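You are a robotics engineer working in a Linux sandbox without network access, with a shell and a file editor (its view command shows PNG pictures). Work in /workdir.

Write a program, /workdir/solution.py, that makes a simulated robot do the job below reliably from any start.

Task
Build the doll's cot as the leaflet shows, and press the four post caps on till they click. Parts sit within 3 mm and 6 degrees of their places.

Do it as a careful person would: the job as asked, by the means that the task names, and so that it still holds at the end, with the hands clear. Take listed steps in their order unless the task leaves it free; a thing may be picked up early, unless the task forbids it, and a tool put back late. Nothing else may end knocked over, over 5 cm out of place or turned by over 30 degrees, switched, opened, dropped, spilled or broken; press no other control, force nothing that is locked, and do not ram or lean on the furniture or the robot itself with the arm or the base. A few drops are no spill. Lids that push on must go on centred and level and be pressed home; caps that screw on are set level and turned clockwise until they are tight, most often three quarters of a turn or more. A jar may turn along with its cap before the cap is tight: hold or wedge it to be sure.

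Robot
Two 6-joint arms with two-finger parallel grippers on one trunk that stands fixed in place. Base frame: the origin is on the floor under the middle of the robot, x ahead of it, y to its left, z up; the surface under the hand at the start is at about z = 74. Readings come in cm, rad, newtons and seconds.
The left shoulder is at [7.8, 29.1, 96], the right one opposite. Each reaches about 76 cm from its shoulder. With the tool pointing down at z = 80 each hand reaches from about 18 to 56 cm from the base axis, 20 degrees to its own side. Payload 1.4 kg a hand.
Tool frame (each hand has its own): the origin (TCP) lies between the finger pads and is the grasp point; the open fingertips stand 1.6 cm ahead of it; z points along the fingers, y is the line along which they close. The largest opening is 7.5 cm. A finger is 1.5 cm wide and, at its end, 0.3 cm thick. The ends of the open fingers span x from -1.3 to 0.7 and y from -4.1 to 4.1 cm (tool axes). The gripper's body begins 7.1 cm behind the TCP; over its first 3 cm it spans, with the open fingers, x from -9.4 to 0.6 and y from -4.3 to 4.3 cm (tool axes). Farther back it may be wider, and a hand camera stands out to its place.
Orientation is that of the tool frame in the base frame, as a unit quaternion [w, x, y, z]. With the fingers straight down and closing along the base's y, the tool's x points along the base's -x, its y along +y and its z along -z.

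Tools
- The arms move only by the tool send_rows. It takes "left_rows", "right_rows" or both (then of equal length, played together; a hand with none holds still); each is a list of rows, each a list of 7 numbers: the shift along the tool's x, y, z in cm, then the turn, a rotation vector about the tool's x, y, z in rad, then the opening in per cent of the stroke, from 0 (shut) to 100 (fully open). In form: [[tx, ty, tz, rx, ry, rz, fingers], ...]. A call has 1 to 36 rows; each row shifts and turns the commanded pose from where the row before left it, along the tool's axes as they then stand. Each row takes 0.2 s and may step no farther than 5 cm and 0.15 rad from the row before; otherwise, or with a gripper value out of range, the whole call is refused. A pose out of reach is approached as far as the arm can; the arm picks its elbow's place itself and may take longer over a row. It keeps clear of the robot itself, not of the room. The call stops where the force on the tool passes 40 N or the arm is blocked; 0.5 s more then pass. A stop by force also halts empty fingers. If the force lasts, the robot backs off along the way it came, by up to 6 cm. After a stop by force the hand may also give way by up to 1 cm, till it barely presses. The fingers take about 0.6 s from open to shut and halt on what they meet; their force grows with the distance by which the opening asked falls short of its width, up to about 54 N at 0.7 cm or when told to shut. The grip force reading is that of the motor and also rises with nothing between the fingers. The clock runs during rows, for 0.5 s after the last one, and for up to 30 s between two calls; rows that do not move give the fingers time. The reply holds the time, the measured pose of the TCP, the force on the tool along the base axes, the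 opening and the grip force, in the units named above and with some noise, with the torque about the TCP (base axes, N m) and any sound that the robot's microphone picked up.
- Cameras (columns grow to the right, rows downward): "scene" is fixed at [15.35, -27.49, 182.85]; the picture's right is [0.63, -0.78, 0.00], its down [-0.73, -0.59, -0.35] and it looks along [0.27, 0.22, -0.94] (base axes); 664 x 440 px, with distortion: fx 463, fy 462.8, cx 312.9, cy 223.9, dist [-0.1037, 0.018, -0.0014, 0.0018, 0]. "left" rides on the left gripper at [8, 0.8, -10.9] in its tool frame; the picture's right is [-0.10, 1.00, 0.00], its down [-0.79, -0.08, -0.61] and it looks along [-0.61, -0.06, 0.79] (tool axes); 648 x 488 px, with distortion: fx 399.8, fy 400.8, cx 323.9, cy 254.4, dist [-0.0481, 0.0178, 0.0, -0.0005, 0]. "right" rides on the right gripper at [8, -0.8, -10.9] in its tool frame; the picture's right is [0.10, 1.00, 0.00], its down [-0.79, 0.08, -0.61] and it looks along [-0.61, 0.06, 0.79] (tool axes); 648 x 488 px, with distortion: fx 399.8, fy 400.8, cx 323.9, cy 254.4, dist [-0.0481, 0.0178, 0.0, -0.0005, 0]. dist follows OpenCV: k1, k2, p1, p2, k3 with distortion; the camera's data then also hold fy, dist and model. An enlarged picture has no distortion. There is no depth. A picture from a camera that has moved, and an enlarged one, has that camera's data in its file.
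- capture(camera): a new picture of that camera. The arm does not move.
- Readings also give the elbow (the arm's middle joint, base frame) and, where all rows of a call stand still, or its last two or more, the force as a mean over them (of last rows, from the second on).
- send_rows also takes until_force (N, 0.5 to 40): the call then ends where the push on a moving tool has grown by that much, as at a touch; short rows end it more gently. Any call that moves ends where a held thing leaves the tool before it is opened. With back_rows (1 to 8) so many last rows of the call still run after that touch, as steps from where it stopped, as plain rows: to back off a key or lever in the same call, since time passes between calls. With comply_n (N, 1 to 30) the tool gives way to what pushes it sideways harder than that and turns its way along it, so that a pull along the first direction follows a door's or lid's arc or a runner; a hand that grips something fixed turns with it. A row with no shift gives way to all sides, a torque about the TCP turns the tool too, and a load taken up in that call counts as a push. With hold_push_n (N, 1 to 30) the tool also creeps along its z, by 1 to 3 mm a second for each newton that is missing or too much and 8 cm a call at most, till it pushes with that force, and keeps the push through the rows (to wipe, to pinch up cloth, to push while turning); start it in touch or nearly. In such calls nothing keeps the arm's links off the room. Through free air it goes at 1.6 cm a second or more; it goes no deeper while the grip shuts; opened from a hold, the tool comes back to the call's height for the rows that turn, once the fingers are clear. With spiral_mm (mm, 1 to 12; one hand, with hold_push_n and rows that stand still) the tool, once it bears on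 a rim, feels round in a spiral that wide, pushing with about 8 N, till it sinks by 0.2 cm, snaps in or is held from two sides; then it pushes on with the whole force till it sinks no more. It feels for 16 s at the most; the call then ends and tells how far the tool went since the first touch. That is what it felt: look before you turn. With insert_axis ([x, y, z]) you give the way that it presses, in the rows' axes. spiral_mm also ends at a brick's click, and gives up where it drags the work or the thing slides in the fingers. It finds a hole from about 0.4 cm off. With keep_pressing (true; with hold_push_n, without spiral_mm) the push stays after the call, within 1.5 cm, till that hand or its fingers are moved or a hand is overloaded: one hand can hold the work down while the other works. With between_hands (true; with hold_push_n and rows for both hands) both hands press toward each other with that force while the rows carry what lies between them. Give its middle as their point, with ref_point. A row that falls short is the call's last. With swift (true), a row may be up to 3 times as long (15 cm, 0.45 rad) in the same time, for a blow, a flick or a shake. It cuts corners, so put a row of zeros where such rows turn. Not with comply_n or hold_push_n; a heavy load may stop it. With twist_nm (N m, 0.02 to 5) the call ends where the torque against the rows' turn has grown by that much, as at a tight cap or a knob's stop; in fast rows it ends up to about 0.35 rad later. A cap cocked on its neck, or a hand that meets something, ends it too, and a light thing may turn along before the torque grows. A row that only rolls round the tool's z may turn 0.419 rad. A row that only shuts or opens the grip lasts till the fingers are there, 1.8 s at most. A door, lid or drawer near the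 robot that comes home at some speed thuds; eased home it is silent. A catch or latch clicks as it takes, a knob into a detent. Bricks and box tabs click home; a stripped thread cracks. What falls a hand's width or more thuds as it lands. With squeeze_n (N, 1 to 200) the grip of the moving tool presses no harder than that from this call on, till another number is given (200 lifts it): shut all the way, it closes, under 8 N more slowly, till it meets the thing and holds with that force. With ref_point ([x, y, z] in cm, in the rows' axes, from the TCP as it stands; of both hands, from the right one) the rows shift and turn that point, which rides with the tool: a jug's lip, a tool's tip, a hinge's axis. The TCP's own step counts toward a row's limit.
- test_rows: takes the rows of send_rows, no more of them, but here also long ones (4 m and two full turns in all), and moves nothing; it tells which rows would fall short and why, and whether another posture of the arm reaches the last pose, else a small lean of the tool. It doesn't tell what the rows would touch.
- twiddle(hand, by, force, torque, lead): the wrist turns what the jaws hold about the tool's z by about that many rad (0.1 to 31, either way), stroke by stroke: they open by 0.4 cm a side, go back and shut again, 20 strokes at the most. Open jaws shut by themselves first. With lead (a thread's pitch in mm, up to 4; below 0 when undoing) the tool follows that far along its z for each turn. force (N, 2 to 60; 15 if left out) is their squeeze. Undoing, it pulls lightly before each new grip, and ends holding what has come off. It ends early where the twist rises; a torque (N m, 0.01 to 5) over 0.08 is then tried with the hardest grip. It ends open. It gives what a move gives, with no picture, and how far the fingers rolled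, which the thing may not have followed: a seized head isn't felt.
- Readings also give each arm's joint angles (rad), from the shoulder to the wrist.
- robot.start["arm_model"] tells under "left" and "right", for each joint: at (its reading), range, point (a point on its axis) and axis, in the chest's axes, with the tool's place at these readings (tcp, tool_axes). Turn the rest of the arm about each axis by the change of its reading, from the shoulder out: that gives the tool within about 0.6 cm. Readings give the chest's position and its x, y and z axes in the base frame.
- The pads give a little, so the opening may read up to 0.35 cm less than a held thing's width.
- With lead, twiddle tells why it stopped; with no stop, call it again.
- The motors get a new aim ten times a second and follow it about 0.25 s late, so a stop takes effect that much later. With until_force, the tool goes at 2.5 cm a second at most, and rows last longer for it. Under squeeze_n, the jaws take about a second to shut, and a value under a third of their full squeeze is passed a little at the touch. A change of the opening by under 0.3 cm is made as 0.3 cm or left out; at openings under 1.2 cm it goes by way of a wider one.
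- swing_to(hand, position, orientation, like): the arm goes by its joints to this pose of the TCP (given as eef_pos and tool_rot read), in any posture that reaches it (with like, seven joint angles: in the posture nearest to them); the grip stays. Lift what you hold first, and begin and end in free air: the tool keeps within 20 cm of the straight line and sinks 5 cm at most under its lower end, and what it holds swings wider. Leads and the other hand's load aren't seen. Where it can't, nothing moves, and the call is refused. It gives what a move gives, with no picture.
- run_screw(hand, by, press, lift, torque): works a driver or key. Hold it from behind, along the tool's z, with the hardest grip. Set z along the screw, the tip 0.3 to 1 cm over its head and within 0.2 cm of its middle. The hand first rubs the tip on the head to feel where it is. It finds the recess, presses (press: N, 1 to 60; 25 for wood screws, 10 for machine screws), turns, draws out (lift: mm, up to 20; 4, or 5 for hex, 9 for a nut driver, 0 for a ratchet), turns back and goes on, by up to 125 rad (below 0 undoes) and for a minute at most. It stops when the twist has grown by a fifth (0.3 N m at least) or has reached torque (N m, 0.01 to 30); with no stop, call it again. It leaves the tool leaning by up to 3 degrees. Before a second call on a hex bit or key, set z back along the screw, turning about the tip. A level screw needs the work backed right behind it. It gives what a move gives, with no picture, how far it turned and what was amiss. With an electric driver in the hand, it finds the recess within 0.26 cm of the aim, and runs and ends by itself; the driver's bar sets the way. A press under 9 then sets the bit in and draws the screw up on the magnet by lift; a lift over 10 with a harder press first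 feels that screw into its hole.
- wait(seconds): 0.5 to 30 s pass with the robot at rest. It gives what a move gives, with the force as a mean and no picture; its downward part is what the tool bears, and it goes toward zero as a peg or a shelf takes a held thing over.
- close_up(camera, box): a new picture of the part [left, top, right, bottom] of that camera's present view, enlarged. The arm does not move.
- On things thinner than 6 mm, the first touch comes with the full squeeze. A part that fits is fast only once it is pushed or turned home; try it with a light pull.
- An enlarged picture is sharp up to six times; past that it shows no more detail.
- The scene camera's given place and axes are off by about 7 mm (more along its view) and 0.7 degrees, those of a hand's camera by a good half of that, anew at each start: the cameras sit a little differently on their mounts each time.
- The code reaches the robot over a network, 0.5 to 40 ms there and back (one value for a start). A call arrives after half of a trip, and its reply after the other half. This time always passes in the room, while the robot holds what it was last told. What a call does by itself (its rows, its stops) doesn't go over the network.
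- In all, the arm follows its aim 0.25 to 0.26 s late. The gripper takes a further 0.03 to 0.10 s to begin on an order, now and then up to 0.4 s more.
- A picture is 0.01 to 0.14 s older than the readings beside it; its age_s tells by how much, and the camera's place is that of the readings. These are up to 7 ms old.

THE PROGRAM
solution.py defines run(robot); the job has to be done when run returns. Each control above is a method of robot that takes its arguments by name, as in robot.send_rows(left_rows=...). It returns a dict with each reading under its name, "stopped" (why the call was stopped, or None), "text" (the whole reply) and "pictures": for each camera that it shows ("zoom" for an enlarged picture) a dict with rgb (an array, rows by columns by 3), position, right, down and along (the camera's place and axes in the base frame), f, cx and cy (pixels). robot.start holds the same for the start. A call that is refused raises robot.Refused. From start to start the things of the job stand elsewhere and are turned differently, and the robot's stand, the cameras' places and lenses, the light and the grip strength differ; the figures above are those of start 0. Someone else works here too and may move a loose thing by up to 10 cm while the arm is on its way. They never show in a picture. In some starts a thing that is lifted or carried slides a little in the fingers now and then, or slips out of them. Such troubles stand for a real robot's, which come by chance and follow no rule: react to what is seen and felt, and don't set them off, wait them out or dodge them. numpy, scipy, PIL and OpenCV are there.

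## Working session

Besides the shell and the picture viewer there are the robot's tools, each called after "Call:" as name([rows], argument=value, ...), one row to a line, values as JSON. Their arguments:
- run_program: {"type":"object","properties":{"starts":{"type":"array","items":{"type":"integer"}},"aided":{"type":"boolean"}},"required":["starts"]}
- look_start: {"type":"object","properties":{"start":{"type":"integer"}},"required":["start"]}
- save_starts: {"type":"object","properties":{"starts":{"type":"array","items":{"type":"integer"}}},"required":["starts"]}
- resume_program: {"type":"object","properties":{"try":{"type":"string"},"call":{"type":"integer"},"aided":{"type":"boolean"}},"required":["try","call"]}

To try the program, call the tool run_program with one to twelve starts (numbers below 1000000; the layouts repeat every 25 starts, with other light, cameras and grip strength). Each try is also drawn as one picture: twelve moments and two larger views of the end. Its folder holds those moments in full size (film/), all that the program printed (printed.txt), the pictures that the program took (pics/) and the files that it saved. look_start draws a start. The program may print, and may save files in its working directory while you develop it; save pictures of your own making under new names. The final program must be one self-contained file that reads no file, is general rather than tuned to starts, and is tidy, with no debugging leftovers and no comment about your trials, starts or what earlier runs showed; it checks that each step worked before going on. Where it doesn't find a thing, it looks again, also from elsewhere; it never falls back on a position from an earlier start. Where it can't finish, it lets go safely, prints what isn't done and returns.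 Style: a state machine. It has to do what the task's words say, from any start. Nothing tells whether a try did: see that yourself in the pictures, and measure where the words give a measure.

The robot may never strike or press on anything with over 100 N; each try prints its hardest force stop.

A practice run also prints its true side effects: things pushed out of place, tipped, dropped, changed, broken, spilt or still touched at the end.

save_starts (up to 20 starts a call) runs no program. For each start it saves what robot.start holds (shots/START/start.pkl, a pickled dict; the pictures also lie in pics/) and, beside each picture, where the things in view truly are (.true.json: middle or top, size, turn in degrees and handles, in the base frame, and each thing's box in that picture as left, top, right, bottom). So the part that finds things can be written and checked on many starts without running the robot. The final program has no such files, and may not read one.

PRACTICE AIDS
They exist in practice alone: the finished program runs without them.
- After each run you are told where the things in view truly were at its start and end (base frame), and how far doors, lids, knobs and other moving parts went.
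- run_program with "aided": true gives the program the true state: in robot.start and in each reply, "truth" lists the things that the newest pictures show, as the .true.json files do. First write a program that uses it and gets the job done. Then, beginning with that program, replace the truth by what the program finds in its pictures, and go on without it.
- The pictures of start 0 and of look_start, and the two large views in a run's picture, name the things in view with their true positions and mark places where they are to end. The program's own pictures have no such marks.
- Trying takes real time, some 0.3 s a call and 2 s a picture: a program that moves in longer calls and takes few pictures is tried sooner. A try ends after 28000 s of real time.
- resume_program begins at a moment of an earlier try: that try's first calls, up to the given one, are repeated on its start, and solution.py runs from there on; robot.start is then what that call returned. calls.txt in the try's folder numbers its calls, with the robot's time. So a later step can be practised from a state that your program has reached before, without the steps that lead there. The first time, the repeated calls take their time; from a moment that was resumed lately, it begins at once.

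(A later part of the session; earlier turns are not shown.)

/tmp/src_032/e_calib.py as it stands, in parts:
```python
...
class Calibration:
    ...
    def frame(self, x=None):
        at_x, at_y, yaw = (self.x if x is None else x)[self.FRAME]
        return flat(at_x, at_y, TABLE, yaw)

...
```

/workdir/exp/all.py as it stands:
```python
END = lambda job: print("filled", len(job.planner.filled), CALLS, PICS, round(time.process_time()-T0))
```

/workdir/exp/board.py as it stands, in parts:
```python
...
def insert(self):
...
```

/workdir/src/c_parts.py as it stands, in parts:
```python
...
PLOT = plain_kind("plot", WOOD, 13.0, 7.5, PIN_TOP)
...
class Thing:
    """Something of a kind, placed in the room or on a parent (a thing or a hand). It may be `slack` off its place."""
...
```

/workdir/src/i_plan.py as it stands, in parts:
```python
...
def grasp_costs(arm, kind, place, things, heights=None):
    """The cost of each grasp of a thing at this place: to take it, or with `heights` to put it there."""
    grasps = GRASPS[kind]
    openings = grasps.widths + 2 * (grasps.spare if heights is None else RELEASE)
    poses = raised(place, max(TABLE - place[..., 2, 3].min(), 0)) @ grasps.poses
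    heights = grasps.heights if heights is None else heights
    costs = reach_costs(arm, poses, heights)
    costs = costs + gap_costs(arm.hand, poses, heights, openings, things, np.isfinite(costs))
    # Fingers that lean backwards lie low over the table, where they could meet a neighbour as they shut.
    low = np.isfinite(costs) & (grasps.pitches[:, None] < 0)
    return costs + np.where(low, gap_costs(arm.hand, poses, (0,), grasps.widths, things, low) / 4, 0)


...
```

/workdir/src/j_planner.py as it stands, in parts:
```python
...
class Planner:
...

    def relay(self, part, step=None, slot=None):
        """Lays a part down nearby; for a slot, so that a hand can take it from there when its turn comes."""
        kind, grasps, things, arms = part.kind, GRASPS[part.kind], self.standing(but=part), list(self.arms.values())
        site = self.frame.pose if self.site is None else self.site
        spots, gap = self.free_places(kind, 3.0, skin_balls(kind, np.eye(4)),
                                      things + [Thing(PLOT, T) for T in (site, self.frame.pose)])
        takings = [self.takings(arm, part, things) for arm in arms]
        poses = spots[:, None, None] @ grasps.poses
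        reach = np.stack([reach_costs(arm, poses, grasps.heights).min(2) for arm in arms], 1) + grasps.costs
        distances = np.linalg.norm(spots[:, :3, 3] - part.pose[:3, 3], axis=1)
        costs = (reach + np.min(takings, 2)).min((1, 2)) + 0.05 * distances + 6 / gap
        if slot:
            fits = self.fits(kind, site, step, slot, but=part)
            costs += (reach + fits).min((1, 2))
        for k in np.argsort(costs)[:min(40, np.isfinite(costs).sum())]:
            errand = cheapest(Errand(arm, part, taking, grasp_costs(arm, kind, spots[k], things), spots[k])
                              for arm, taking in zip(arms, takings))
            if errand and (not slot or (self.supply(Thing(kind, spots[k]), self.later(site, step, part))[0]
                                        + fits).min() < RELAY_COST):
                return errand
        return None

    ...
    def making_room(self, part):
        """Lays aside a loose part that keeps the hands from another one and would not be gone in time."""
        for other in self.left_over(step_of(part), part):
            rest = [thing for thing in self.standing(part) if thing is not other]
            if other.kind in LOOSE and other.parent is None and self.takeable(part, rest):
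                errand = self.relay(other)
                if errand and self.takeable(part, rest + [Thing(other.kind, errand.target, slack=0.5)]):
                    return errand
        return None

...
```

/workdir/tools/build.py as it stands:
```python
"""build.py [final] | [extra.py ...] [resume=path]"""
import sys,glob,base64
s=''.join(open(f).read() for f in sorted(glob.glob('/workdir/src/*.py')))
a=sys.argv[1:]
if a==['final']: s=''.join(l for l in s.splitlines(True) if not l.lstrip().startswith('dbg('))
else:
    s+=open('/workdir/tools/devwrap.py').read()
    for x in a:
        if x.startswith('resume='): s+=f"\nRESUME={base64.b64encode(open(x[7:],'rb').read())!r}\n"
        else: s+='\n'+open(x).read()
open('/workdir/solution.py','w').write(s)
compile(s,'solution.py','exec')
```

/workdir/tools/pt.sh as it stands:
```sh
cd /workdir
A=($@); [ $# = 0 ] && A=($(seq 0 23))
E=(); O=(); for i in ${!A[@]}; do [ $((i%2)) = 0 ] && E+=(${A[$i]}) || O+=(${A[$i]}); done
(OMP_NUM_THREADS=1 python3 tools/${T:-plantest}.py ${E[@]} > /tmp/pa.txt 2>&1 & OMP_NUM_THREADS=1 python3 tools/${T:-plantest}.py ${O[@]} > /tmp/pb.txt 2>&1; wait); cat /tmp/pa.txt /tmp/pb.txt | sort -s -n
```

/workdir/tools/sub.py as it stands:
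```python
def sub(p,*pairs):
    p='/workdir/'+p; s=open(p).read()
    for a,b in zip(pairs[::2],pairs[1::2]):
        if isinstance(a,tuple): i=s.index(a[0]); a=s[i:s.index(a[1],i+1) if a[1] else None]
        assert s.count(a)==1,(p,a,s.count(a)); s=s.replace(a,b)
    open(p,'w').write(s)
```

```bash
cd /workdir; cat > /tmp/e9.py <<'E'
import sys; sys.path.insert(0,'tools')
from sub import sub
sub('src/j_planner.py',
'def relay(self, part, step=None, slot=None):','def relay(self, part, step=None, slot=None, shunned=()):',
'things + [Thing(PLOT, T) for T in (site, self.frame.pose)])','[*things, *shunned, Thing(PLOT, site), Thing(PLOT, self.frame.pose)])',
'errand = self.relay(other)\n','errand = self.relay(other, shunned=[Thing(near.kind, near.pose, slack=6) for near in (part, other)])\n')
sub('src/i_plan.py','(0,), grasps.widths, things, low)','(0,), grasps.widths + 0.3, things, low)')
E
python3 /tmp/e9.py; awk 'length>120 && !/^ *dbg\(/' src/*.py; T=dry bash tools/pt.sh 6 8 | cut -c1-250
```

```text
6: set_:rame <gap grip 0.0> set_: cap t t t d d e e e e e e e <frame enter 90> e <frame carry 75> l l p p p p {The cot is built.} [3611, 562] 68s
8: set_: cap t t t d hand:oard d e e e e e e e e <frame carry 70> <frame enter 95> l l p p p p {The cot is built.} [3745, 572] 41s
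```

```bash
cd /workdir; sed -i 's/grasps.widths + 0.3, things, low/grasps.widths, things, low/' src/i_plan.py; T=dry bash tools/pt.sh 6 8 | cut -c1-250
```

```text
6: set_:rame set_: cap t t t d d e e e e e e e <frame enter 90> e <frame carry 75> l l p p p p {The cot is built.} [3851, 582] 83s
8: set_: cap t t t d hand:oard d e e e e e e e e <frame carry 70> <frame enter 95> l l p p p p {The cot is built.} [3745, 572] 40s
```

```bash
cd /workdir; cp -r src /tmp/src_033; python3 tools/build.py exp/all.py; python3 -c "import ast;ast.parse(open('solution.py').read())"; (N=5 SEED=1 T=shove nohup bash tools/pt.sh > /tmp/shove3.txt 2>&1 &)
```

```text
(no output)
```

Call:
run_program(starts=[400,402,405,406,408,410,412,413,414,418,419,421])

```text
start 400: the program ran to its end; ended at 1851 s after 1296 calls; force stops 0; side effects: none; picture: runs/033_start400/film.png
truly, at the start (base frame, cm): cot frame middle [44.6, -11.2, 82.0], turned -93.0 degrees; bed slat middle [55.6, -32.3, 74.5], turned -122.0 degrees; bed slat middle [30.4, -31.4, 74.5], turned -132.0 degrees; bed slat middle [70.0, -45.5, 74.5], turned -161.0 degrees; headboard middle [57.3, 23.2, 80.2], turned -55.0 degrees; footboard middle [61.7, 17.0, 78.7], turned -55.0 degrees; cot spindle middle [33.5, 26.5, 80.6], turned 166.0 degrees; cot spindle middle [32.4, 22.2, 80.6], turned 166.0 degrees; cot spindle middle [31.3, 17.8, 80.6], turned 166.0 degrees; cot spindle middle [30.2, 13.4, 80.6], turned 166.0 degrees; cot spindle middle [38.3, 25.3, 80.6], turned 166.0 degrees; cot spindle middle [37.2, 20.9, 80.6], turned 166.0 degrees; cot spindle middle [36.2, 16.6, 80.6], turned 166.0 degrees; cot spindle middle [35.1, 12.2, 80.6], turned 166.0 degrees; top rail middle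 [38.2, -39.8, 74.7], turned -90.0 degrees; top rail middle [43.4, -44.5, 74.7], turned -96.0 degrees
truly, at the end (base frame, cm): cot frame middle [40.7, -7.9, 82.0], turned -105.0 degrees; bed slat middle [42.4, -1.4, 78.3], turned -105.0 degrees; bed slat middle [40.6, -7.9, 78.3], turned 75.0 degrees; bed slat middle [39.0, -14.5, 78.3], turned -104.0 degrees; headboard middle [37.7, -19.5, 84.4], turned -104.0 degrees; footboard middle [43.7, 3.6, 82.9], turned -105.0 degrees; cot spindle middle [33.9, -8.6, 83.2], turned 98.0 degrees; cot spindle middle [35.0, -4.1, 83.2], turned 98.0 degrees; cot spindle middle [46.3, -11.8, 83.2], turned 75.0 degrees; cot spindle middle [47.5, -7.3, 83.2], turned 98.0 degrees; cot spindle middle [32.8, -13.0, 83.2], turned 30.0 degrees; cot spindle middle [36.2, 0.3, 83.2], turned 121.0 degrees; cot spindle middle [48.6, -2.8, 83.2], turned 143.0 degrees; cot spindle middle [45.1, -16.2, 83.2], turned -150.0 degrees; top rail middle [34.5, -6.3, 88.2], turned 75.0 degrees; top rail middle [46.9, -9.5, 88.2], turned 75.0 degrees
The cot is built.
filled 19 [1296] [285] 162

start 402: the program ran to its end; ended at 1795 s after 1273 calls; force stops 0; side effects: none; picture: runs/033_start402/film.png
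truly, at the start (base frame, cm): cot frame middle [52.9, -6.9, 82.0], turned -97.0 degrees; bed slat middle [54.6, -55.9, 74.5], turned 116.0 degrees; bed slat middle [56.3, -40.1, 74.5], turned -92.0 degrees; bed slat middle [62.3, -33.3, 74.5], turned 101.0 degrees; headboard middle [60.0, 26.2, 80.2], turned -92.0 degrees; footboard middle [59.8, 18.6, 78.7], turned -92.0 degrees; cot spindle middle [39.9, 26.7, 80.6], turned -168.0 degrees; cot spindle middle [40.9, 22.3, 80.6], turned -168.0 degrees; cot spindle middle [41.8, 17.9, 80.6], turned -168.0 degrees; cot spindle middle [42.8, 13.5, 80.6], turned -168.0 degrees; cot spindle middle [44.8, 27.8, 80.6], turned -168.0 degrees; cot spindle middle [45.8, 23.4, 80.6], turned -168.0 degrees; cot spindle middle [46.7, 19.0, 80.6], turned -168.0 degrees; cot spindle middle [47.7, 14.6, 80.6], turned -168.0 degrees; top rail middle [39.0, -34.3, 74.7], turned -97.0 degrees; top rail middle [73.2, -45.8, 74.7], turned 177.0 degrees
truly, at the end (base frame, cm): cot frame middle [43.6, -6.5, 82.0], turned -91.0 degrees; bed slat middle [43.5, -6.4, 78.3], turned 89.0 degrees; bed slat middle [43.4, -13.3, 78.3], turned -91.0 degrees; headboard middle [43.8, 5.4, 84.4], turned -91.0 degrees; footboard middle [43.4, -18.4, 82.9], turned -91.0 degrees; cot spindle middle [50.0, -4.3, 83.2], turned -113.0 degrees; cot spindle middle [37.2, -8.7, 83.2], turned 112.0 degrees; cot spindle middle [49.9, -13.5, 83.2], turned -136.0 degrees; cot spindle middle [50.0, -8.9, 83.2], turned -136.0 degrees; cot spindle middle [37.1, -13.3, 83.2], turned 135.0 degrees; cot spindle middle [37.2, -4.1, 83.2], turned 179.0 degrees; cot spindle middle [37.3, 0.5, 83.2], turned 179.0 degrees; top rail middle [37.2, -6.4, 88.2],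 turned -91.0 degrees; top rail middle [50.0, -6.5, 88.2], turned -91.0 degrees; post cap middle [50.2, 5.3, 90.1], turned 22.0 degrees; post cap middle [49.9, -18.5, 90.1], turned 137.0 degrees
Setback: the footboard sits askew.
Setback: the fingers missed the footboard.
Setback: the hand is held up at the spindle.
The cot is built.
filled 19 [1273] [243] 136

start 405: the program ran to its end; ended at 1374 s after 951 calls; force stops 0; side effects: none; picture: runs/033_start405/film.png
truly, at the start (base frame, cm): cot frame middle [37.0, -24.7, 82.0], turned -102.0 degrees; bed slat middle [47.3, -46.3, 74.5], turned 63.0 degrees; bed slat middle [58.4, -42.3, 74.5], turned -162.0 degrees; bed slat middle [63.5, -59.7, 74.5], turned 18.0 degrees; headboard middle [50.1, 6.1, 80.2], turned -86.0 degrees; footboard middle [50.7, -1.5, 78.7], turned -86.0 degrees; cot spindle middle [34.6, 16.6, 80.6], turned 180.0 degrees; cot spindle middle [34.6, 12.1, 80.6], turned 180.0 degrees; cot spindle middle [34.6, 7.6, 80.6], turned 180.0 degrees; cot spindle middle [34.6, 3.1, 80.6], turned 180.0 degrees; cot spindle middle [39.6, 16.6, 80.6], turned 180.0 degrees; cot spindle middle [39.6, 12.1, 80.6], turned 180.0 degrees; cot spindle middle [39.6, 7.6, 80.6], turned 180.0 degrees; cot spindle middle [39.6, 3.1, 80.6], turned 180.0 degrees; top rail middle [29.7, -56.5, 74.7], turned -96.0 degrees; top rail middle [41.0, -65.4, 74.7], turned 71.0 degrees
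truly, at the end (base frame, cm): cot frame middle [37.0, -24.7, 82.0], turned -102.0 degrees; bed slat middle [37.0, -24.7, 78.3], turned 78.0 degrees; bed slat middle [38.3, -18.1, 78.3], turned -102.0 degrees; bed slat middle [35.5, -31.4, 78.3], turned 78.0 degrees; headboard middle [39.4, -13.0, 84.4], turned -102.0 degrees; footboard middle [34.5, -36.3, 82.9], turned -102.0 degrees; cot spindle middle [42.7, -28.3, 83.2], turned 168.0 degrees; cot spindle middle [43.7, -23.8, 83.2], turned 74.0 degrees; cot spindle middle [41.8, -32.8, 83.2], turned 101.0 degrees; cot spindle middle [29.3, -30.1, 83.2], turned 55.0 degrees; cot spindle middle [32.1, -16.6, 83.2], turned 146.0 degrees; cot spindle middle [30.2, -25.6, 83.2], turned -148.0 degrees; cot spindle middle [44.6, -19.3, 83.2], turned 78.0 degrees; cot spindle middle [31.1, -21.1, 83.2], turned -169.0 degrees; top rail middle [30.7, -23.4, 88.2], turned 78.0 degrees; top rail middle [43.2, -26.0, 88.2], turned -102.0 degrees
Setback: the right arm stopped in row 7 (right hand): the held thing left the tool; the commanded pose is now the measured one.
The cot is built.
filled 19 [951] [200] 90

start 406: the program ran to its end; ended at 916 s after 339 calls; force stops 0; side effects: none; picture: runs/033_start406/film.png
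truly, at the start (base frame, cm): cot frame middle [42.1, -14.1, 82.0], turned 91.0 degrees; bed slat middle [44.9, -39.0, 74.5], turned -160.0 degrees; bed slat middle [59.3, -48.8, 74.5], turned -53.0 degrees; bed slat middle [43.6, -59.9, 74.5], turned -106.0 degrees; headboard middle [44.0, 11.2, 80.2], turned -102.0 degrees; footboard middle [42.4, 3.7, 78.7], turned -102.0 degrees; cot spindle middle [26.0, 20.0, 80.6], turned 174.0 degrees; cot spindle middle [25.5, 15.5, 80.6], turned 174.0 degrees; cot spindle middle [25.1, 11.1, 80.6], turned 174.0 degrees; cot spindle middle [24.6, 6.6, 80.6], turned 174.0 degrees; cot spindle middle [30.9, 19.5, 80.6], turned 174.0 degrees; cot spindle middle [30.5, 15.0, 80.6], turned 174.0 degrees; cot spindle middle [30.0, 10.6, 80.6], turned 174.0 degrees; cot spindle middle [29.6, 6.1, 80.6], turned 174.0 degrees; top rail middle [27.3, -42.2, 74.7], turned -95.0 degrees; top rail middle [32.2, -49.4, 74.7], turned -90.0 degrees
truly, at the end (base frame, cm): cot frame middle [38.8, -12.5, 83.2], turned 91.0 degrees; bed slat middle [44.9, -39.0, 74.5], turned -160.0 degrees; bed slat middle [59.3, -48.8, 74.5], turned -53.0 degrees; bed slat middle [39.1, -18.9, 78.9], turned -89.0 degrees; headboard middle [43.9, 11.4, 80.2], turned -102.0 degrees; footboard middle [42.3, 4.0, 78.7], turned -102.0 degrees; cot spindle middle [26.0, 20.0, 80.6], turned 174.0 degrees; cot spindle middle [25.5, 15.5, 80.6], turned 174.0 degrees; cot spindle middle [25.1, 11.1, 80.6], turned 174.0 degrees; cot spindle middle [24.6, 6.6, 80.6], turned 174.0 degrees; cot spindle middle [30.9, 19.5, 80.6], turned 174.0 degrees; cot spindle middle [30.5, 15.0, 80.6], turned 174.0 degrees; cot spindle middle [30.0, 10.6, 80.6], turned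 174.0 degrees; cot spindle middle [29.6, 6.1, 80.6], turned 174.0 degrees; top rail middle [27.3, -42.2, 74.7], turned -95.0 degrees; top rail middle [32.2, -49.4, 74.7], turned -90.0 degrees
Setback: the right arm stopped in row 7 (right hand): the held thing left the tool; the commanded pose is now the measured one.
Setback: the frame is gone.
Not done: 2 slat, 2 headboard or footboard, 8 spindle, 2 top rail, 4 post cap
filled 1 [339] [103] 231

start 408: the program ran to its end; ended at 1824 s after 1270 calls; force stops 0; side effects: none; picture: runs/033_start408/film.png
truly, at the start (base frame, cm): cot frame middle [42.8, -10.8, 82.0], turned 82.0 degrees; bed slat middle [29.3, -12.5, 74.5], turned 176.0 degrees; bed slat middle [43.7, -43.4, 74.5], turned 116.0 degrees; bed slat middle [42.9, -33.8, 74.5], turned 115.0 degrees; headboard middle [46.1, 21.1, 80.2], turned -103.0 degrees; footboard middle [44.3, 13.7, 78.7], turned -103.0 degrees; cot spindle middle [28.4, 22.7, 80.6], turned -174.0 degrees; cot spindle middle [28.8, 18.2, 80.6], turned -174.0 degrees; cot spindle middle [29.3, 13.8, 80.6], turned -174.0 degrees; cot spindle middle [29.8, 9.3, 80.6], turned -174.0 degrees; cot spindle middle [33.3, 23.2, 80.6], turned -174.0 degrees; cot spindle middle [33.8, 18.8, 80.6], turned -174.0 degrees; cot spindle middle [34.3, 14.3, 80.6], turned -174.0 degrees; cot spindle middle [34.7, 9.8, 80.6], turned -174.0 degrees; top rail middle [21.9, -47.6, 74.7], turned 68.0 degrees; top rail middle [46.4, -60.0, 74.7], turned 13.0 degrees
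truly, at the end (base frame, cm): cot frame middle [42.4, -11.1, 82.0], turned 85.0 degrees; bed slat middle [42.3, -11.1, 78.3], turned 85.0 degrees; bed slat middle [43.0, -4.3, 78.3], turned 85.0 degrees; bed slat middle [41.8, -17.9, 78.3], turned 85.0 degrees; headboard middle [41.3, -22.9, 84.4], turned 85.0 degrees; footboard middle [43.4, 0.8, 82.9], turned -96.0 degrees; cot spindle middle [35.8, -12.8, 83.2], turned -162.0 degrees; cot spindle middle [48.5, -13.9, 83.2], turned 108.0 degrees; cot spindle middle [48.9, -9.4, 83.2], turned 107.0 degrees; cot spindle middle [35.4, -17.4, 83.2], turned 130.0 degrees; cot spindle middle [36.6, -3.6, 83.2], turned -5.0 degrees; cot spindle middle [36.2, -8.2, 83.2], turned 129.0 degrees; cot spindle middle [48.1, -18.5, 83.2], turned 107.0 degrees; cot spindle middle [49.3, -4.8, 83.2], turned 107.0 degrees; top rail middle [36.0, -10.5, 88.2], turned -95.0 degrees; top rail middle [48.7, -11.6, 88.2], turned 85.0 degrees
Setback: the right arm stopped in row 7 (right hand): the arm was blocked (forearm on something outside); the commanded pose is now the measured one.
Setback: the left arm fell short.
Setback: the left arm fell short.
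Setback: the left arm fell short.
Setback: the hand is held up over the post cap.
Setback: the left arm fell short.
Setback: the right arm fell short.
Setback: the right arm fell short.
Setback: the right arm fell short.
Setback: the hand is held up over the post cap.
The cot is built.
filled 19 [1270] [241] 134

start 410: the program ran to its end; ended at 1566 s after 1104 calls; force stops 0; side effects: none; picture: runs/033_start410/film.png
truly, at the start (base frame, cm): cot frame middle [51.1, -6.7, 82.0], turned 92.0 degrees; bed slat middle [69.8, -8.4, 74.5], turned -1.0 degrees; bed slat middle [58.9, -32.9, 74.5], turned -116.0 degrees; bed slat middle [71.6, -46.2, 74.5], turned 42.0 degrees; headboard middle [60.4, 30.7, 80.2], turned -95.0 degrees; footboard middle [59.7, 23.1, 78.7], turned -95.0 degrees; cot spindle middle [36.2, 34.6, 80.6], turned -162.0 degrees; cot spindle middle [37.6, 30.3, 80.6], turned -162.0 degrees; cot spindle middle [39.0, 26.1, 80.6], turned -162.0 degrees; cot spindle middle [40.4, 21.8, 80.6], turned -162.0 degrees; cot spindle middle [40.9, 36.2, 80.6], turned -162.0 degrees; cot spindle middle [42.3, 31.9, 80.6], turned -162.0 degrees; cot spindle middle [43.7, 27.6, 80.6], turned -162.0 degrees; cot spindle middle [45.1, 23.4, 80.6], turned -162.0 degrees; top rail middle [47.7, -37.6, 74.7], turned 104.0 degrees; top rail middle [39.2, -28.7, 74.7], turned 90.0 degrees
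truly, at the end (base frame, cm): cot frame middle [40.9, 1.4, 82.0], turned 90.0 degrees; bed slat middle [40.9, 8.1, 78.3], turned -90.0 degrees; bed slat middle [41.1, -5.5, 78.3], turned -89.0 degrees; bed slat middle [40.8, 1.3, 78.3], turned 90.0 degrees; headboard middle [41.0, -10.6, 84.4], turned -90.0 degrees; footboard middle [40.8, 13.3, 82.9], turned -89.0 degrees; cot spindle middle [47.4, -5.5, 83.2], turned -157.0 degrees; cot spindle middle [34.5, -1.0, 83.2], turned 90.0 degrees; cot spindle middle [47.3, -0.8, 83.2], turned -112.0 degrees; cot spindle middle [47.2, 8.4, 83.2], turned -179.0 degrees; cot spindle middle [34.4, 8.2, 83.2], turned -180.0 degrees; cot spindle middle [34.5, 3.6, 83.2], turned -134.0 degrees; cot spindle middle [47.3, 3.8, 83.2], turned -112.0 degrees; cot spindle middle [34.5, -5.6, 83.2], turned 114.0 degrees; top rail middle [47.3, 1.4, 88.2], turned -90.0 degrees; top rail middle [34.5, 1.4, 88.2], turned 91.0 degrees
The cot is built.
filled 19 [1104] [219] 115

start 412: the program ran to its end; ended at 1916 s after 1515 calls; force stops 0; side effects: none; picture: runs/033_start412/film.png
truly, at the start (base frame, cm): cot frame middle [53.4, -3.9, 82.0], turned 90.0 degrees; bed slat middle [63.2, -25.8, 74.5], turned -86.0 degrees; bed slat middle [65.7, -34.4, 74.5], turned -112.0 degrees; bed slat middle [64.3, -46.7, 74.5], turned 21.0 degrees; headboard middle [57.4, 24.3, 80.2], turned -97.0 degrees; footboard middle [56.5, 16.8, 78.7], turned -97.0 degrees; cot spindle middle [40.5, 37.5, 80.6], turned -179.0 degrees; cot spindle middle [40.6, 33.0, 80.6], turned -179.0 degrees; cot spindle middle [40.7, 28.5, 80.6], turned -179.0 degrees; cot spindle middle [40.8, 24.0, 80.6], turned -179.0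 degrees; cot spindle middle [45.5, 37.6, 80.6], turned -179.0 degrees; cot spindle middle [45.6, 33.1, 80.6], turned -179.0 degrees; cot spindle middle [45.7, 28.6, 80.6], turned -179.0 degrees; cot spindle middle [45.8, 24.1, 80.6], turned -179.0 degrees; top rail middle [38.4, -37.6, 74.7], turned 71.0 degrees; top rail middle [52.0, -41.8, 74.7], turned 97.0 degrees
truly, at the end (base frame, cm): cot frame middle [44.4, -1.5, 82.0], turned 90.0 degrees; bed slat middle [44.5, -8.4, 78.3], turned -90.0 degrees; bed slat middle [44.4, 5.2, 78.3], turned -90.0 degrees; bed slat middle [44.3, -1.6, 78.3], turned 90.0 degrees; headboard middle [44.3, 10.3, 84.4], turned -90.0 degrees; footboard middle [44.3, -13.4, 82.9], turned -90.0 degrees; cot spindle middle [38.0, -3.8, 83.2], turned 113.0 degrees; cot spindle middle [38.0, 5.3, 83.2], turned -180.0 degrees; cot spindle middle [50.8, 5.4, 83.2], turned -112.0 degrees; cot spindle middle [50.8, 0.7, 83.2], turned -135.0 degrees; cot spindle middle [50.8, -3.8, 83.2], turned 158.0 degrees; cot spindle middle [50.8, -8.4, 83.2], turned 135.0 degrees; cot spindle middle [38.0, 0.8, 83.2], turned 90.0 degrees; cot spindle middle [38.0, -8.4, 83.2], turned 92.0 degrees; top rail middle [38.0, -1.6, 88.2], turned 90.0 degrees; top rail middle [50.8, -1.5, 88.2], turned -90.0 degrees
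Setback: the spindle does not go in.
Setback: the spindle does not go in.
The cot is built.
filled 19 [1515] [329] 166

start 413: the program ran to its end; ended at 1508 s after 1015 calls; force stops 0; side effects: none; picture: runs/033_start413/film.png
truly, at the start (base frame, cm): cot frame middle [42.9, -6.6, 82.0], turned -4.0 degrees; bed slat middle [54.8, -36.3, 74.5], turned -100.0 degrees; bed slat middle [33.4, -22.1, 74.5], turned 87.0 degrees; bed slat middle [64.0, -16.6, 74.5], turned -161.0 degrees; headboard middle [63.0, 13.5, 80.2], turned -82.0 degrees; footboard middle [64.2, 6.0, 78.7], turned -82.0 degrees; cot spindle middle [36.4, 24.9, 80.6], turned -168.0 degrees; cot spindle middle [37.3, 20.5, 80.6], turned -168.0 degrees; cot spindle middle [38.2, 16.1, 80.6], turned -168.0 degrees; cot spindle middle [39.1, 11.7, 80.6], turned -168.0 degrees; cot spindle middle [41.3, 25.9, 80.6], turned -168.0 degrees; cot spindle middle [42.2, 21.5, 80.6], turned -168.0 degrees; cot spindle middle [43.1, 17.1, 80.6], turned -168.0 degrees; cot spindle middle [44.0, 12.7, 80.6], turned -168.0 degrees; top rail middle [37.4, -46.3, 74.7], turned -87.0 degrees; top rail middle [43.5, -44.4, 74.7], turned -92.0 degrees
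truly, at the end (base frame, cm): cot frame middle [39.2, -13.5, 82.0], turned 75.0 degrees; bed slat middle [41.1, -7.0, 78.3], turned -106.0 degrees; bed slat middle [37.3, -20.1, 78.3], turned 75.0 degrees; bed slat middle [39.1, -13.5, 78.3], turned 75.0 degrees; headboard middle [36.1, -24.9, 84.4], turned -105.0 degrees; footboard middle [42.3, -2.0, 82.9], turned -105.0 degrees; cot spindle middle [47.2, -8.5, 83.2], turned -128.0 degrees; cot spindle middle [33.7, -9.6, 83.2], turned 97.0 degrees; cot spindle middle [44.8, -17.4, 83.2], turned 119.0 degrees; cot spindle middle [46.0, -13.0, 83.2], turned 165.0 degrees; cot spindle middle [31.2, -18.4, 83.2], turned 74.0 degrees; cot spindle middle [32.4, -14.0, 83.2], turned 165.0 degrees; cot spindle middle [34.9, -5.1, 83.2], turned 165.0 degrees; cot spindle middle [43.6, -21.8, 83.2], turned 142.0 degrees; top rail middle [33.1, -11.8, 88.2], turned 75.0 degrees; top rail middle [45.4, -15.1, 88.2], turned 75.0 degrees
The cot is built.
filled 19 [1015] [202] 106

start 414: the program ran to its end; ended at 1768 s after 1330 calls; force stops 0; side effects: none; picture: runs/033_start414/film.png
truly, at the start (base frame, cm): cot frame middle [53.6, -6.2, 82.0], turned 3.0 degrees; bed slat middle [46.5, -27.6, 74.5], turned 2.0 degrees; bed slat middle [65.4, -36.7, 74.5], turned -89.0 degrees; bed slat middle [53.5, -44.3, 74.5], turned -117.0 degrees; headboard middle [58.1, 26.3, 80.2], turned -119.0 degrees; footboard middle [54.4, 19.6, 78.7], turned -119.0 degrees; cot spindle middle [35.2, 36.1, 80.6], turned 175.0 degrees; cot spindle middle [34.8, 31.6, 80.6], turned 175.0 degrees; cot spindle middle [34.5, 27.1, 80.6], turned 175.0 degrees; cot spindle middle [34.1, 22.7, 80.6],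 turned 175.0 degrees; cot spindle middle [40.2, 35.7, 80.6], turned 175.0 degrees; cot spindle middle [39.8, 31.2, 80.6], turned 175.0 degrees; cot spindle middle [39.4, 26.7, 80.6], turned 175.0 degrees; cot spindle middle [39.1, 22.2, 80.6], turned 175.0 degrees; top rail middle [41.5, -35.0, 74.7], turned -90.0 degrees; top rail middle [48.8, -55.3, 74.7], turned -5.0 degrees
truly, at the end (base frame, cm): cot frame middle [43.0, -6.6, 82.0], turned 90.0 degrees; bed slat middle [43.1, 0.2, 78.3], turned -90.0 degrees; bed slat middle [43.0, -6.6, 78.3], turned -90.0 degrees; bed slat middle [42.9, -13.4, 78.3], turned -90.0 degrees; headboard middle [43.0, -18.5, 84.4], turned -90.0 degrees; footboard middle [43.0, 5.3, 82.9], turned -90.0 degrees; cot spindle middle [36.6, -13.5, 83.2], turned 22.0 degrees; cot spindle middle [49.4, 0.3, 83.2], turned 90.0 degrees; cot spindle middle [36.6, 0.3, 83.2], turned -180.0 degrees; cot spindle middle [49.4, -13.5, 83.2], turned 90.0 degrees; cot spindle middle [49.4, -4.3, 83.2], turned 90.0 degrees; cot spindle middle [36.6, -8.9, 83.2], turned 89.0 degrees; cot spindle middle [36.6, -4.3, 83.2], turned 90.0 degrees; cot spindle middle [49.4, -8.9, 83.2], turned 135.0 degrees; top rail middle [36.6, -6.6, 88.2], turned 90.0 degrees; top rail middle [49.4, -6.6, 88.2], turned 90.0 degrees
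Setback: the top rail does not go in.
The cot is built.
filled 19 [1330] [268] 123

start 418: the program ran to its end; ended at 1803 s after 1204 calls; force stops 0; side effects: none; picture: runs/033_start418/film.png
truly, at the start (base frame, cm): cot frame middle [59.3, -16.0, 82.0], turned 8.0 degrees; bed slat middle [62.9, -39.0, 74.5], turned -83.0 degrees; bed slat middle [75.4, -48.3, 74.5], turned 120.0 degrees; bed slat middle [64.7, -62.7, 74.5], turned 54.0 degrees; headboard middle [63.2, 12.8, 80.2], turned -58.0 degrees; footboard middle [67.3, 6.4, 78.7], turned -58.0 degrees; cot spindle middle [47.1, 18.0, 80.6], turned 166.0 degrees; cot spindle middle [46.0, 13.7, 80.6], turned 166.0 degrees; cot spindle middle [45.0, 9.3, 80.6], turned 166.0 degrees; cot spindle middle [43.9, 4.9, 80.6], turned 166.0 degrees; cot spindle middle [51.9, 16.9, 80.6], turned 166.0 degrees; cot spindle middle [50.9, 12.5, 80.6], turned 166.0 degrees; cot spindle middle [49.8, 8.1, 80.6], turned 166.0 degrees; cot spindle middle [48.8, 3.7, 80.6], turned 166.0 degrees; top rail middle [42.8, -61.5, 74.7], turned 97.0 degrees; top rail middle [50.6, -40.6, 74.7], turned -84.0 degrees
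truly, at the end (base frame, cm): cot frame middle [50.5, -19.0, 82.0], turned 74.0 degrees; bed slat middle [48.6, -25.6, 78.3], turned -106.0 degrees; bed slat middle [50.4, -19.0, 78.3], turned 74.0 degrees; bed slat middle [52.3, -12.5, 78.3], turned 74.0 degrees; headboard middle [53.7, -7.6, 84.4], turned -106.0 degrees; footboard middle [47.3, -30.5, 82.9], turned -106.0 degrees; cot spindle middle [43.7, -19.5, 83.2], turned 143.0 degrees; cot spindle middle [42.5, -24.0, 83.2], turned 97.0 degrees; cot spindle middle [58.5, -14.1, 83.2], turned 96.0 degrees; cot spindle middle [57.3, -18.5, 83.2], turned 97.0 degrees; cot spindle middle [46.2, -10.7, 83.2], turned 164.0 degrees; cot spindle middle [44.9, -15.1, 83.2], turned 165.0 degrees; cot spindle middle [56.0, -23.0, 83.2], turned 97.0 degrees; cot spindle middle [54.8, -27.4, 83.2], turned 119.0 degrees; top rail middle [44.3, -17.3, 88.2], turned -106.0 degrees; top rail middle [56.6, -20.7, 88.2], turned 74.0 degrees
Setback: the hand is held up at the spindle.
Setback: the hand is held up at the spindle.
Setback: the hand is held up at the spindle.
Setback: the right arm stopped in row 6 (right hand): the held thing left the tool; the commanded pose is now the measured one.
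The cot is built.
filled 19 [1204] [232] 146

start 419: the program ran to its end; ended at 1559 s after 1174 calls; force stops 0; side effects: none; picture: runs/033_start419/film.png
truly, at the start (base frame, cm): cot frame middle [41.3, -18.4, 82.0], turned 0.0 degrees; bed slat middle [45.5, -34.3, 74.5], turned -52.0 degrees; bed slat middle [39.4, -65.0, 74.5], turned -22.0 degrees; bed slat middle [50.0, -46.9, 74.5], turned -79.0 degrees; headboard middle [51.4, 19.1, 80.2], turned -86.0 degrees; footboard middle [51.9, 11.5, 78.7], turned -86.0 degrees; cot spindle middle [33.5, 24.5, 80.6], turned 165.0 degrees; cot spindle middle [32.3, 20.2, 80.6], turned 165.0 degrees; cot spindle middle [31.2, 15.8, 80.6], turned 165.0 degrees; cot spindle middle [30.0, 11.5, 80.6], turned 165.0 degrees; cot spindle middle [38.3, 23.2, 80.6], turned 165.0 degrees; cot spindle middle [37.2, 18.9, 80.6], turned 165.0 degrees; cot spindle middle [36.0, 14.5, 80.6], turned 165.0 degrees; cot spindle middle [34.9, 10.2, 80.6], turned 165.0 degrees; top rail middle [31.5, -48.8, 74.7], turned -91.0 degrees; top rail middle [36.2, -43.4, 74.7], turned -87.0 degrees
truly, at the end (base frame, cm): cot frame middle [40.4, -13.5, 82.0], turned -1.0 degrees; bed slat middle [40.4, -13.5, 78.3], turned -1.0 degrees; bed slat middle [33.6, -13.6, 78.3], turned 179.0 degrees; bed slat middle [47.2, -13.6, 78.3], turned 0.0 degrees; headboard middle [28.5, -13.4, 84.4], turned 179.0 degrees; footboard middle [52.2, -13.7, 82.9], turned -1.0 degrees; cot spindle middle [42.7, -7.1, 83.2], turned -135.0 degrees; cot spindle middle [38.0, -19.9, 83.2], turned 157.0 degrees; cot spindle middle [33.4, -19.9, 83.2], turned 116.0 degrees; cot spindle middle [42.6, -19.9, 83.2], turned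 90.0 degrees; cot spindle middle [38.1, -7.1, 83.2], turned 45.0 degrees; cot spindle middle [33.5, -7.1, 83.2], turned 90.0 degrees; cot spindle middle [47.2, -20.0, 83.2], turned 89.0 degrees; cot spindle middle [47.3, -7.2, 83.2], turned 90.0 degrees; top rail middle [40.4, -7.1, 88.2], turned -1.0 degrees; top rail middle [40.3, -19.9, 88.2], turned -1.0 degrees
The cot is built.
filled 19 [1174] [228] 114

start 421: the program ran to its end; ended at 1562 s after 1083 calls; force stops 0; side effects: none; picture: runs/033_start421/film.png
truly, at the start (base frame, cm): cot frame middle [50.1, -13.6, 82.0], turned -152.0 degrees; bed slat middle [56.8, -64.4, 74.5], turned -76.0 degrees; bed slat middle [49.0, -33.4, 74.5], turned -109.0 degrees; bed slat middle [57.8, -41.4, 74.5], turned -86.0 degrees; headboard middle [67.4, 13.3, 80.2], turned -97.0 degrees; footboard middle [66.5, 5.7, 78.7], turned -97.0 degrees; cot spindle middle [40.0, 17.7, 80.6], turned -160.0 degrees; cot spindle middle [41.5, 13.5, 80.6], turned -160.0 degrees; cot spindle middle [43.0, 9.2, 80.6], turned -160.0 degrees; cot spindle middle [44.5, 5.0, 80.6], turned -160.0 degrees; cot spindle middle [44.7, 19.4, 80.6], turned -160.0 degrees; cot spindle middle [46.2, 15.1, 80.6], turned -160.0 degrees; cot spindle middle [47.7, 10.9, 80.6], turned -160.0 degrees; cot spindle middle [49.2, 6.7, 80.6], turned -160.0 degrees; top rail middle [69.5, -48.8, 74.7], turned -87.0 degrees; top rail middle [45.8, -58.4, 74.7], turned 85.0 degrees
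truly, at the end (base frame, cm): cot frame middle [46.5, -13.6, 82.0], turned -135.0 degrees; bed slat middle [46.4, -13.6, 78.3], turned -135.0 degrees; bed slat middle [51.4, -8.9, 78.3], turned -135.0 degrees; bed slat middle [41.7, -18.5, 78.3], turned -135.0 degrees; headboard middle [54.9, -5.3, 84.4], turned -135.0 degrees; footboard middle [38.1, -22.0, 82.9], turned -135.0 degrees; cot spindle middle [46.9, -4.2, 83.2], turned 157.0 degrees; cot spindle middle [55.9, -13.3, 83.2], turned -158.0 degrees; cot spindle middle [49.4, -19.8, 83.2], turned 180.0 degrees; cot spindle middle [52.7, -16.5, 83.2], turned 135.0 degrees; cot spindle middle [43.6, -7.5, 83.2], turned -157.0 degrees; cot spindle middle [40.4, -10.8, 83.2], turned -157.0 degrees; cot spindle middle [37.1, -14.0, 83.2], turned -180.0 degrees; cot spindle middle [46.2, -23.0, 83.2], turned -158.0 degrees; top rail middle [51.1, -18.1, 88.2], turned 45.0 degrees; top rail middle [42.0, -9.1, 88.2], turned -135.0 degrees
The cot is built.
filled 19 [1083] [224] 145
```

```bash
cd /workdir; grep -n "== \|TROUBLE\|LOST\|STOPPED\|HEARD" runs/033_start406/log.txt | cut -c1-170 | tail -60; grep -E "STUCK|SWEEP|LOOP|EXC" /tmp/pa.txt /tmp/pb.txt; cat /tmp/pa.txt /tmp/pb.txt | wc -l
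```

```text
1:[0 p0 0s] == survey
13:[28 p11 19s] == calibrate
22:[50 p19 31s] == choose
23:[50 p19 31s] == approach right post cap [25. -9.] to [ 37. -32.  74.] pitch 0.00 at [0.  0.  1.9] cost 1.2
29:[55 p21 32s] == grip
33:[64 p21 32s] == set_down
38:[75 p23 33s] == choose
39:[75 p23 56s] == approach right post cap [17. -8.] to [22. -5. 74.] pitch 0.60 at [0.5 0.  2. ] cost 4.4
45:[82 p25 57s] == grip
49:[93 p25 57s] == set_down
54:[104 p27 57s] == choose
55:[104 p27 58s] == approach right slat [ 43. -60.] to [-6.8  0.   3.8] pitch 0.55 at [0.  0.  1.8] cost 4.3
61:[109 p29 58s] == grip
65:[121 p29 58s] == carry right slat [ 43. -59.] to [-6.8  0.   3.8] pitch 0.55 at [0.  0.  1.8] cost 4.3
68:[126 p31 59s] == choose
69:[126 p31 59s] == carry right slat [ 29. -14.] to [-6.8  0.   3.8] pitch 0.55 at [0.  0.  1.8] cost 3.8
74:[131 p34 60s] == dip
86:[151 p37 61s] == seat
89:[156 p37 61s] == check
92:[157 p38 61s] == go_on
93:[157 p38 61s] == choose
94:[157 p38 82s] == approach right post cap [ 24. -20.] to [ 22. -14.  74.] pitch 0.00 at [0.  0.  1.9] cost 1.9
100:[163 p40 82s] == grip
104:[171 p40 82s] == set_down
109:[182 p42 82s] == choose
110:[182 p42 83s] == approach right frame [ 39. -12.] to [ 37.  -13.5  74. ] pitch 0.00 at [0.4 5.9 4.2] cost 2.6
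114:[187 p44 83s] == grip
118:[197 p44 83s] STOPPED stopped in row 7 (right hand): the held thing left the tool; the commanded pose is now the measured one
119:[198 p44 83s] TROUBLE the right arm stopped in row 7 (right hand): the held thing left the tool; the commanded pose is now the measured one
120:[198 p44 83s] == recover
121:[199 p44 83s] LOST frame [ 39.959 -11.558  80.955]
122:[201 p44 83s] == choose
123:[201 p44 83s] == search
134:[226 p54 109s] == choose
135:[226 p54 109s] == search
146:[246 p64 131s] == choose
147:[246 p64 131s] == search
154:[261 p70 148s] == choose
155:[261 p70 169s] == approach right frame [ 39. -16.] to [ 42. -16.  74.] pitch 0.00 at [ 0.4 -5.9  4.2] cost 3.8
159:[269 p73 176s] TROUBLE the frame is gone
160:[269 p73 176s] == recover
161:[271 p73 176s] == choose
162:[271 p73 176s] == search
173:[295 p83 194s] == choose
174:[295 p83 194s] == search
185:[315 p93 211s] == choose
186:[315 p93 211s] == search
197:[338 p103 231s] == choose
198:[338 p103 231s] == give_up
/tmp/pa.txt:14 3: post cap [ 53. -17.] gap 1.9 n18 -----STUCKpost cap (51s)
/tmp/pb.txt:9 4: post cap [53.  3.] gap 1.6 n16 pp-----STUCKpost cap (73s)
113
```

View /workdir/runs/033_start406/film.png

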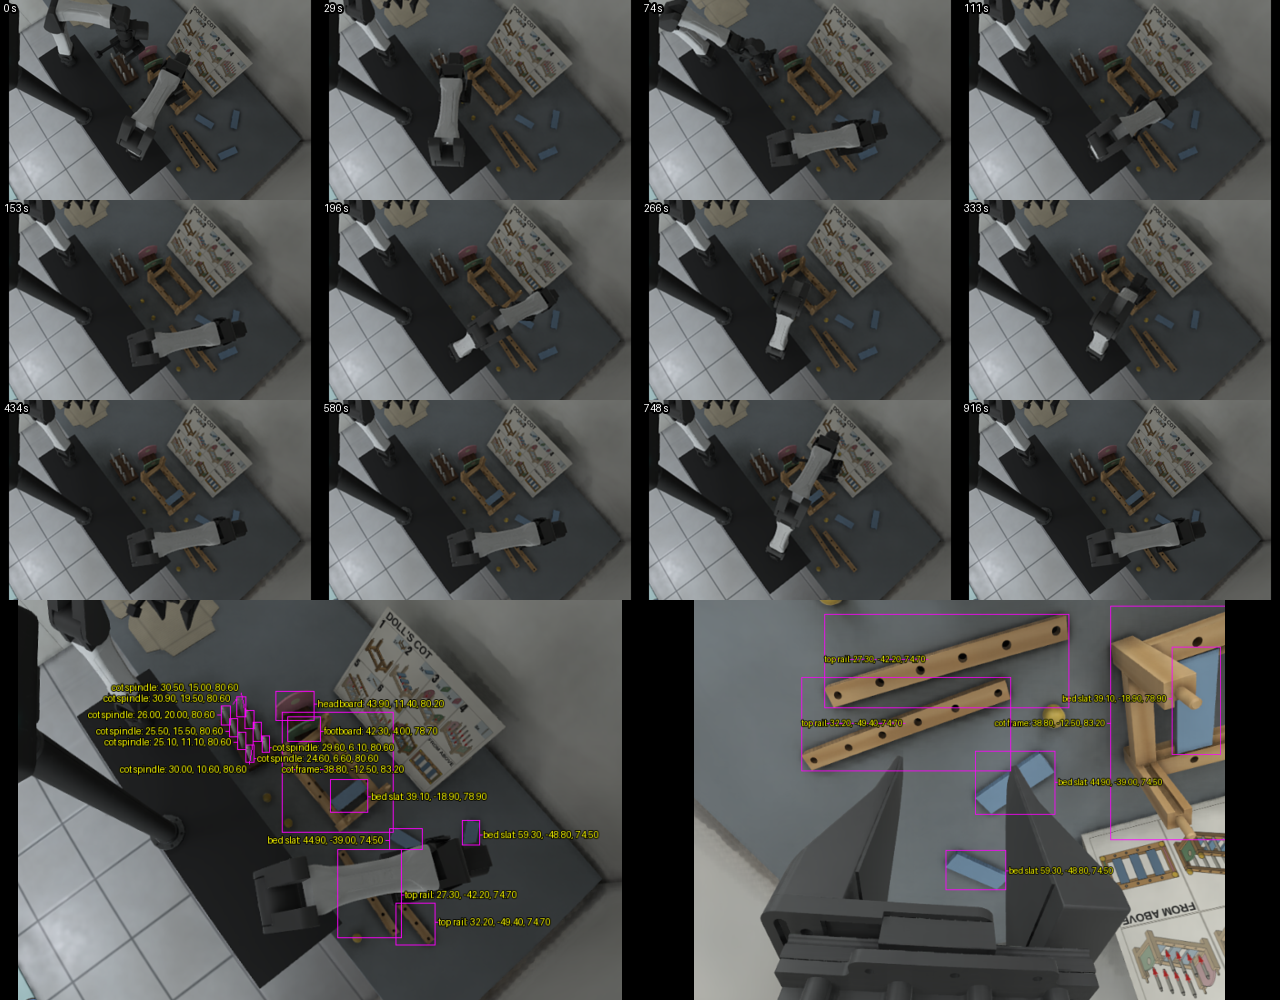

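```bash
cd /workdir; grep -n "== approach\|== carry\|== drag\|== set_down\|== grip\|TROUBLE\|LOST\|STOPPED\|TEXT\|descent" runs/033_start408/log.txt | grep -B6 -A2 "TROUBLE" | cut -c1-260
```

```text
23:[48 p19 68s] == approach right post cap [ 19. -30.] to [ 31. -47.  74.] pitch 0.30 at [0.2 0.2 2. ] cost 10.0
29:[53 p21 68s] == grip
30:[57 p21 68s] STOPPED stopped in row 7 (right hand): the arm was blocked (forearm on something outside); the commanded pose is now the measured one
31:[58 p21 68s] TROUBLE the right arm stopped in row 7 (right hand): the arm was blocked (forearm on something outside); the commanded pose is now the measured one
34:[61 p21 68s] == approach right post cap [ 27. -27.] to [ 31. -47.  74.] pitch 0.00 at [0.  0.  1.9] cost 1.7
40:[67 p23 69s] == grip
--
624:[930 p188 112s] == grip
625:[932 p188 112s] descent [-0.148 -0.171 -0.115 -0.028 -0.038 -0.033]
628:[938 p188 112s] == carry right top rail [ 22. -48.] to [ 0.   6.4 13.5] pitch 0.00 at [0.  0.  1.8] cost 2.1
652:[972 p195 114s] == approach left post cap [ 22. -26.] to [11.9 -6.4 14.9] pitch 0.75 at [-0.1  0.5  1.8] cost 4.4
658:[978 p197 114s] == grip
659:[981 p197 114s] TEXT ["left hand out of reach, approached as far as the arm can: row 4 (row 4: the arm would meet the robot's body; short by 0.4 cm and 0.0 rad)"]
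660:[982 p197 114s] TROUBLE the left arm fell short
663:[985 p197 115s] == approach left post cap [ 22. -27.] to [11.9 -6.4 14.9] pitch 0.75 at [0.  0.5 1.8] cost 6.5
669:[991 p199 115s] == grip
--
698:[1033 p206 117s] == grip
699:[1035 p206 117s] descent [-0.097  0.01  -0.146  0.011 -0.01  -0.019]
702:[1042 p206 117s] == carry right post cap [ 31. -47.] to [-11.9  -6.4  14.9] pitch 0.00 at [0.  0.  1.9] cost 3.9
726:[1077 p212 118s] == approach left post cap [ 20. -16.] to [11.9  6.4 14.9] pitch 0.68 at [0.4 0.4 1.9] cost 4.7
732:[1083 p214 119s] == grip
733:[1084 p214 119s] TEXT ["left hand out of reach, approached as far as the arm can: row 2 (row 2: the arm would meet the robot's body; short by 0.7 cm and 0.0 rad)"]
734:[1085 p214 119s] TROUBLE the left arm fell short
737:[1087 p214 119s] == approach left post cap [ 20. -16.] to [11.9  6.4 14.9] pitch 0.60 at [0.4 0.2 1.9] cost 7.7
743:[1093 p216 120s] == grip
744:[1094 p216 120s] TEXT ["left hand out of reach, approached as far as the arm can: row 2 (row 2: the arm would meet the robot's body; short by 0.6 cm and 0.017 rad)"]
745:[1095 p216 120s] TROUBLE the left arm fell short
748:[1100 p216 121s] == approach right post cap [ 20. -16.] to [ 22. -14.  74.] pitch 0.30 at [ 0.2 -0.1  2. ] cost 3.5
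754:[1108 p218 122s] == grip
755:[1111 p218 122s] descent [-1.696 -0.422 -0.844 -0.154  0.397  0.076]
756:[1111 p218 122s] TROUBLE the hand is held up over the post cap
759:[1117 p218 122s] == approach left post cap [29. -2.] to [11.9  6.4 14.9] pitch 0.45 at [0.1 0.3 1.9] cost 4.4
765:[1124 p220 126s] == grip
766:[1126 p220 126s] descent [ 0.221 -0.189  0.112 -0.032 -0.025  0.004]
769:[1133 p220 126s] == carry left post cap [29. -2.] to [11.9  6.4 14.9] pitch 0.45 at [0.1 0.3 1.9] cost 4.4
787:[1158 p224 127s] == approach left post cap [ 20. -16.] to [-11.9   6.4  14.9] pitch 0.75 at [0.3 0.5 1.8] cost 6.5
793:[1163 p226 127s] == grip
794:[1164 p226 127s] TEXT ["left hand out of reach, approached as far as the arm can: row 1 (row 1: the arm would meet the robot's body; short by 1.0 cm and 0.017 rad)"]
795:[1165 p226 127s] TROUBLE the left arm fell short
798:[1167 p226 127s] == approach right post cap [ 20. -16.] to [-11.9   6.4  14.9] pitch 0.75 at [ 0.3 -0.5  1.8] cost 10.0
801:[1175 p227 128s] TEXT ["right hand out of reach, approached as far as the arm can: row 11 (row 11: the arm would meet the robot's body; short by 0.5 cm and 0.017 rad)"]
802:[1176 p227 128s] TROUBLE the right arm fell short
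805:[1178 p227 128s] == approach right post cap [ 20. -16.] to [-11.9   6.4  14.9] pitch 0.68 at [ 0.3 -0.4  1.9] cost 9.8
808:[1183 p228 128s] TEXT ["right hand out of reach, approached as far as the arm can: row 12 (row 12: the arm would meet the robot's body; short by 0.8 cm and 0.017 rad)"]
809:[1184 p228 128s] TROUBLE the right arm fell short
812:[1186 p228 128s] == approach right post cap [ 20. -16.] to [-11.9   6.4  14.9] pitch 0.68 at [ 0.3 -0.4  1.9] cost 12.6
815:[1191 p229 129s] TEXT ["right hand out of reach, approached as far as the arm can: row 12 (row 12: the arm would meet the robot's body; short by 0.9 cm and 0.017 rad)"]
816:[1192 p229 129s] TROUBLE the right arm fell short
819:[1194 p229 129s] == approach right post cap [ 20. -16.] to [25. -5. 74.] pitch 0.30 at [0.2 0.1 2. ] cost 5.3
825:[1200 p231 131s] == grip
826:[1204 p231 131s] descent [-1.194 -1.104 -1.432 -0.333  0.363  0.011]
827:[1204 p231 131s] TROUBLE the hand is held up over the post cap
830:[1206 p231 131s] == approach right post cap [ 20. -16.] to [ 22. -11.  74.] pitch 0.60 at [ 0.2 -0.4  2. ] cost 5.7
836:[1212 p233 132s] == grip
```

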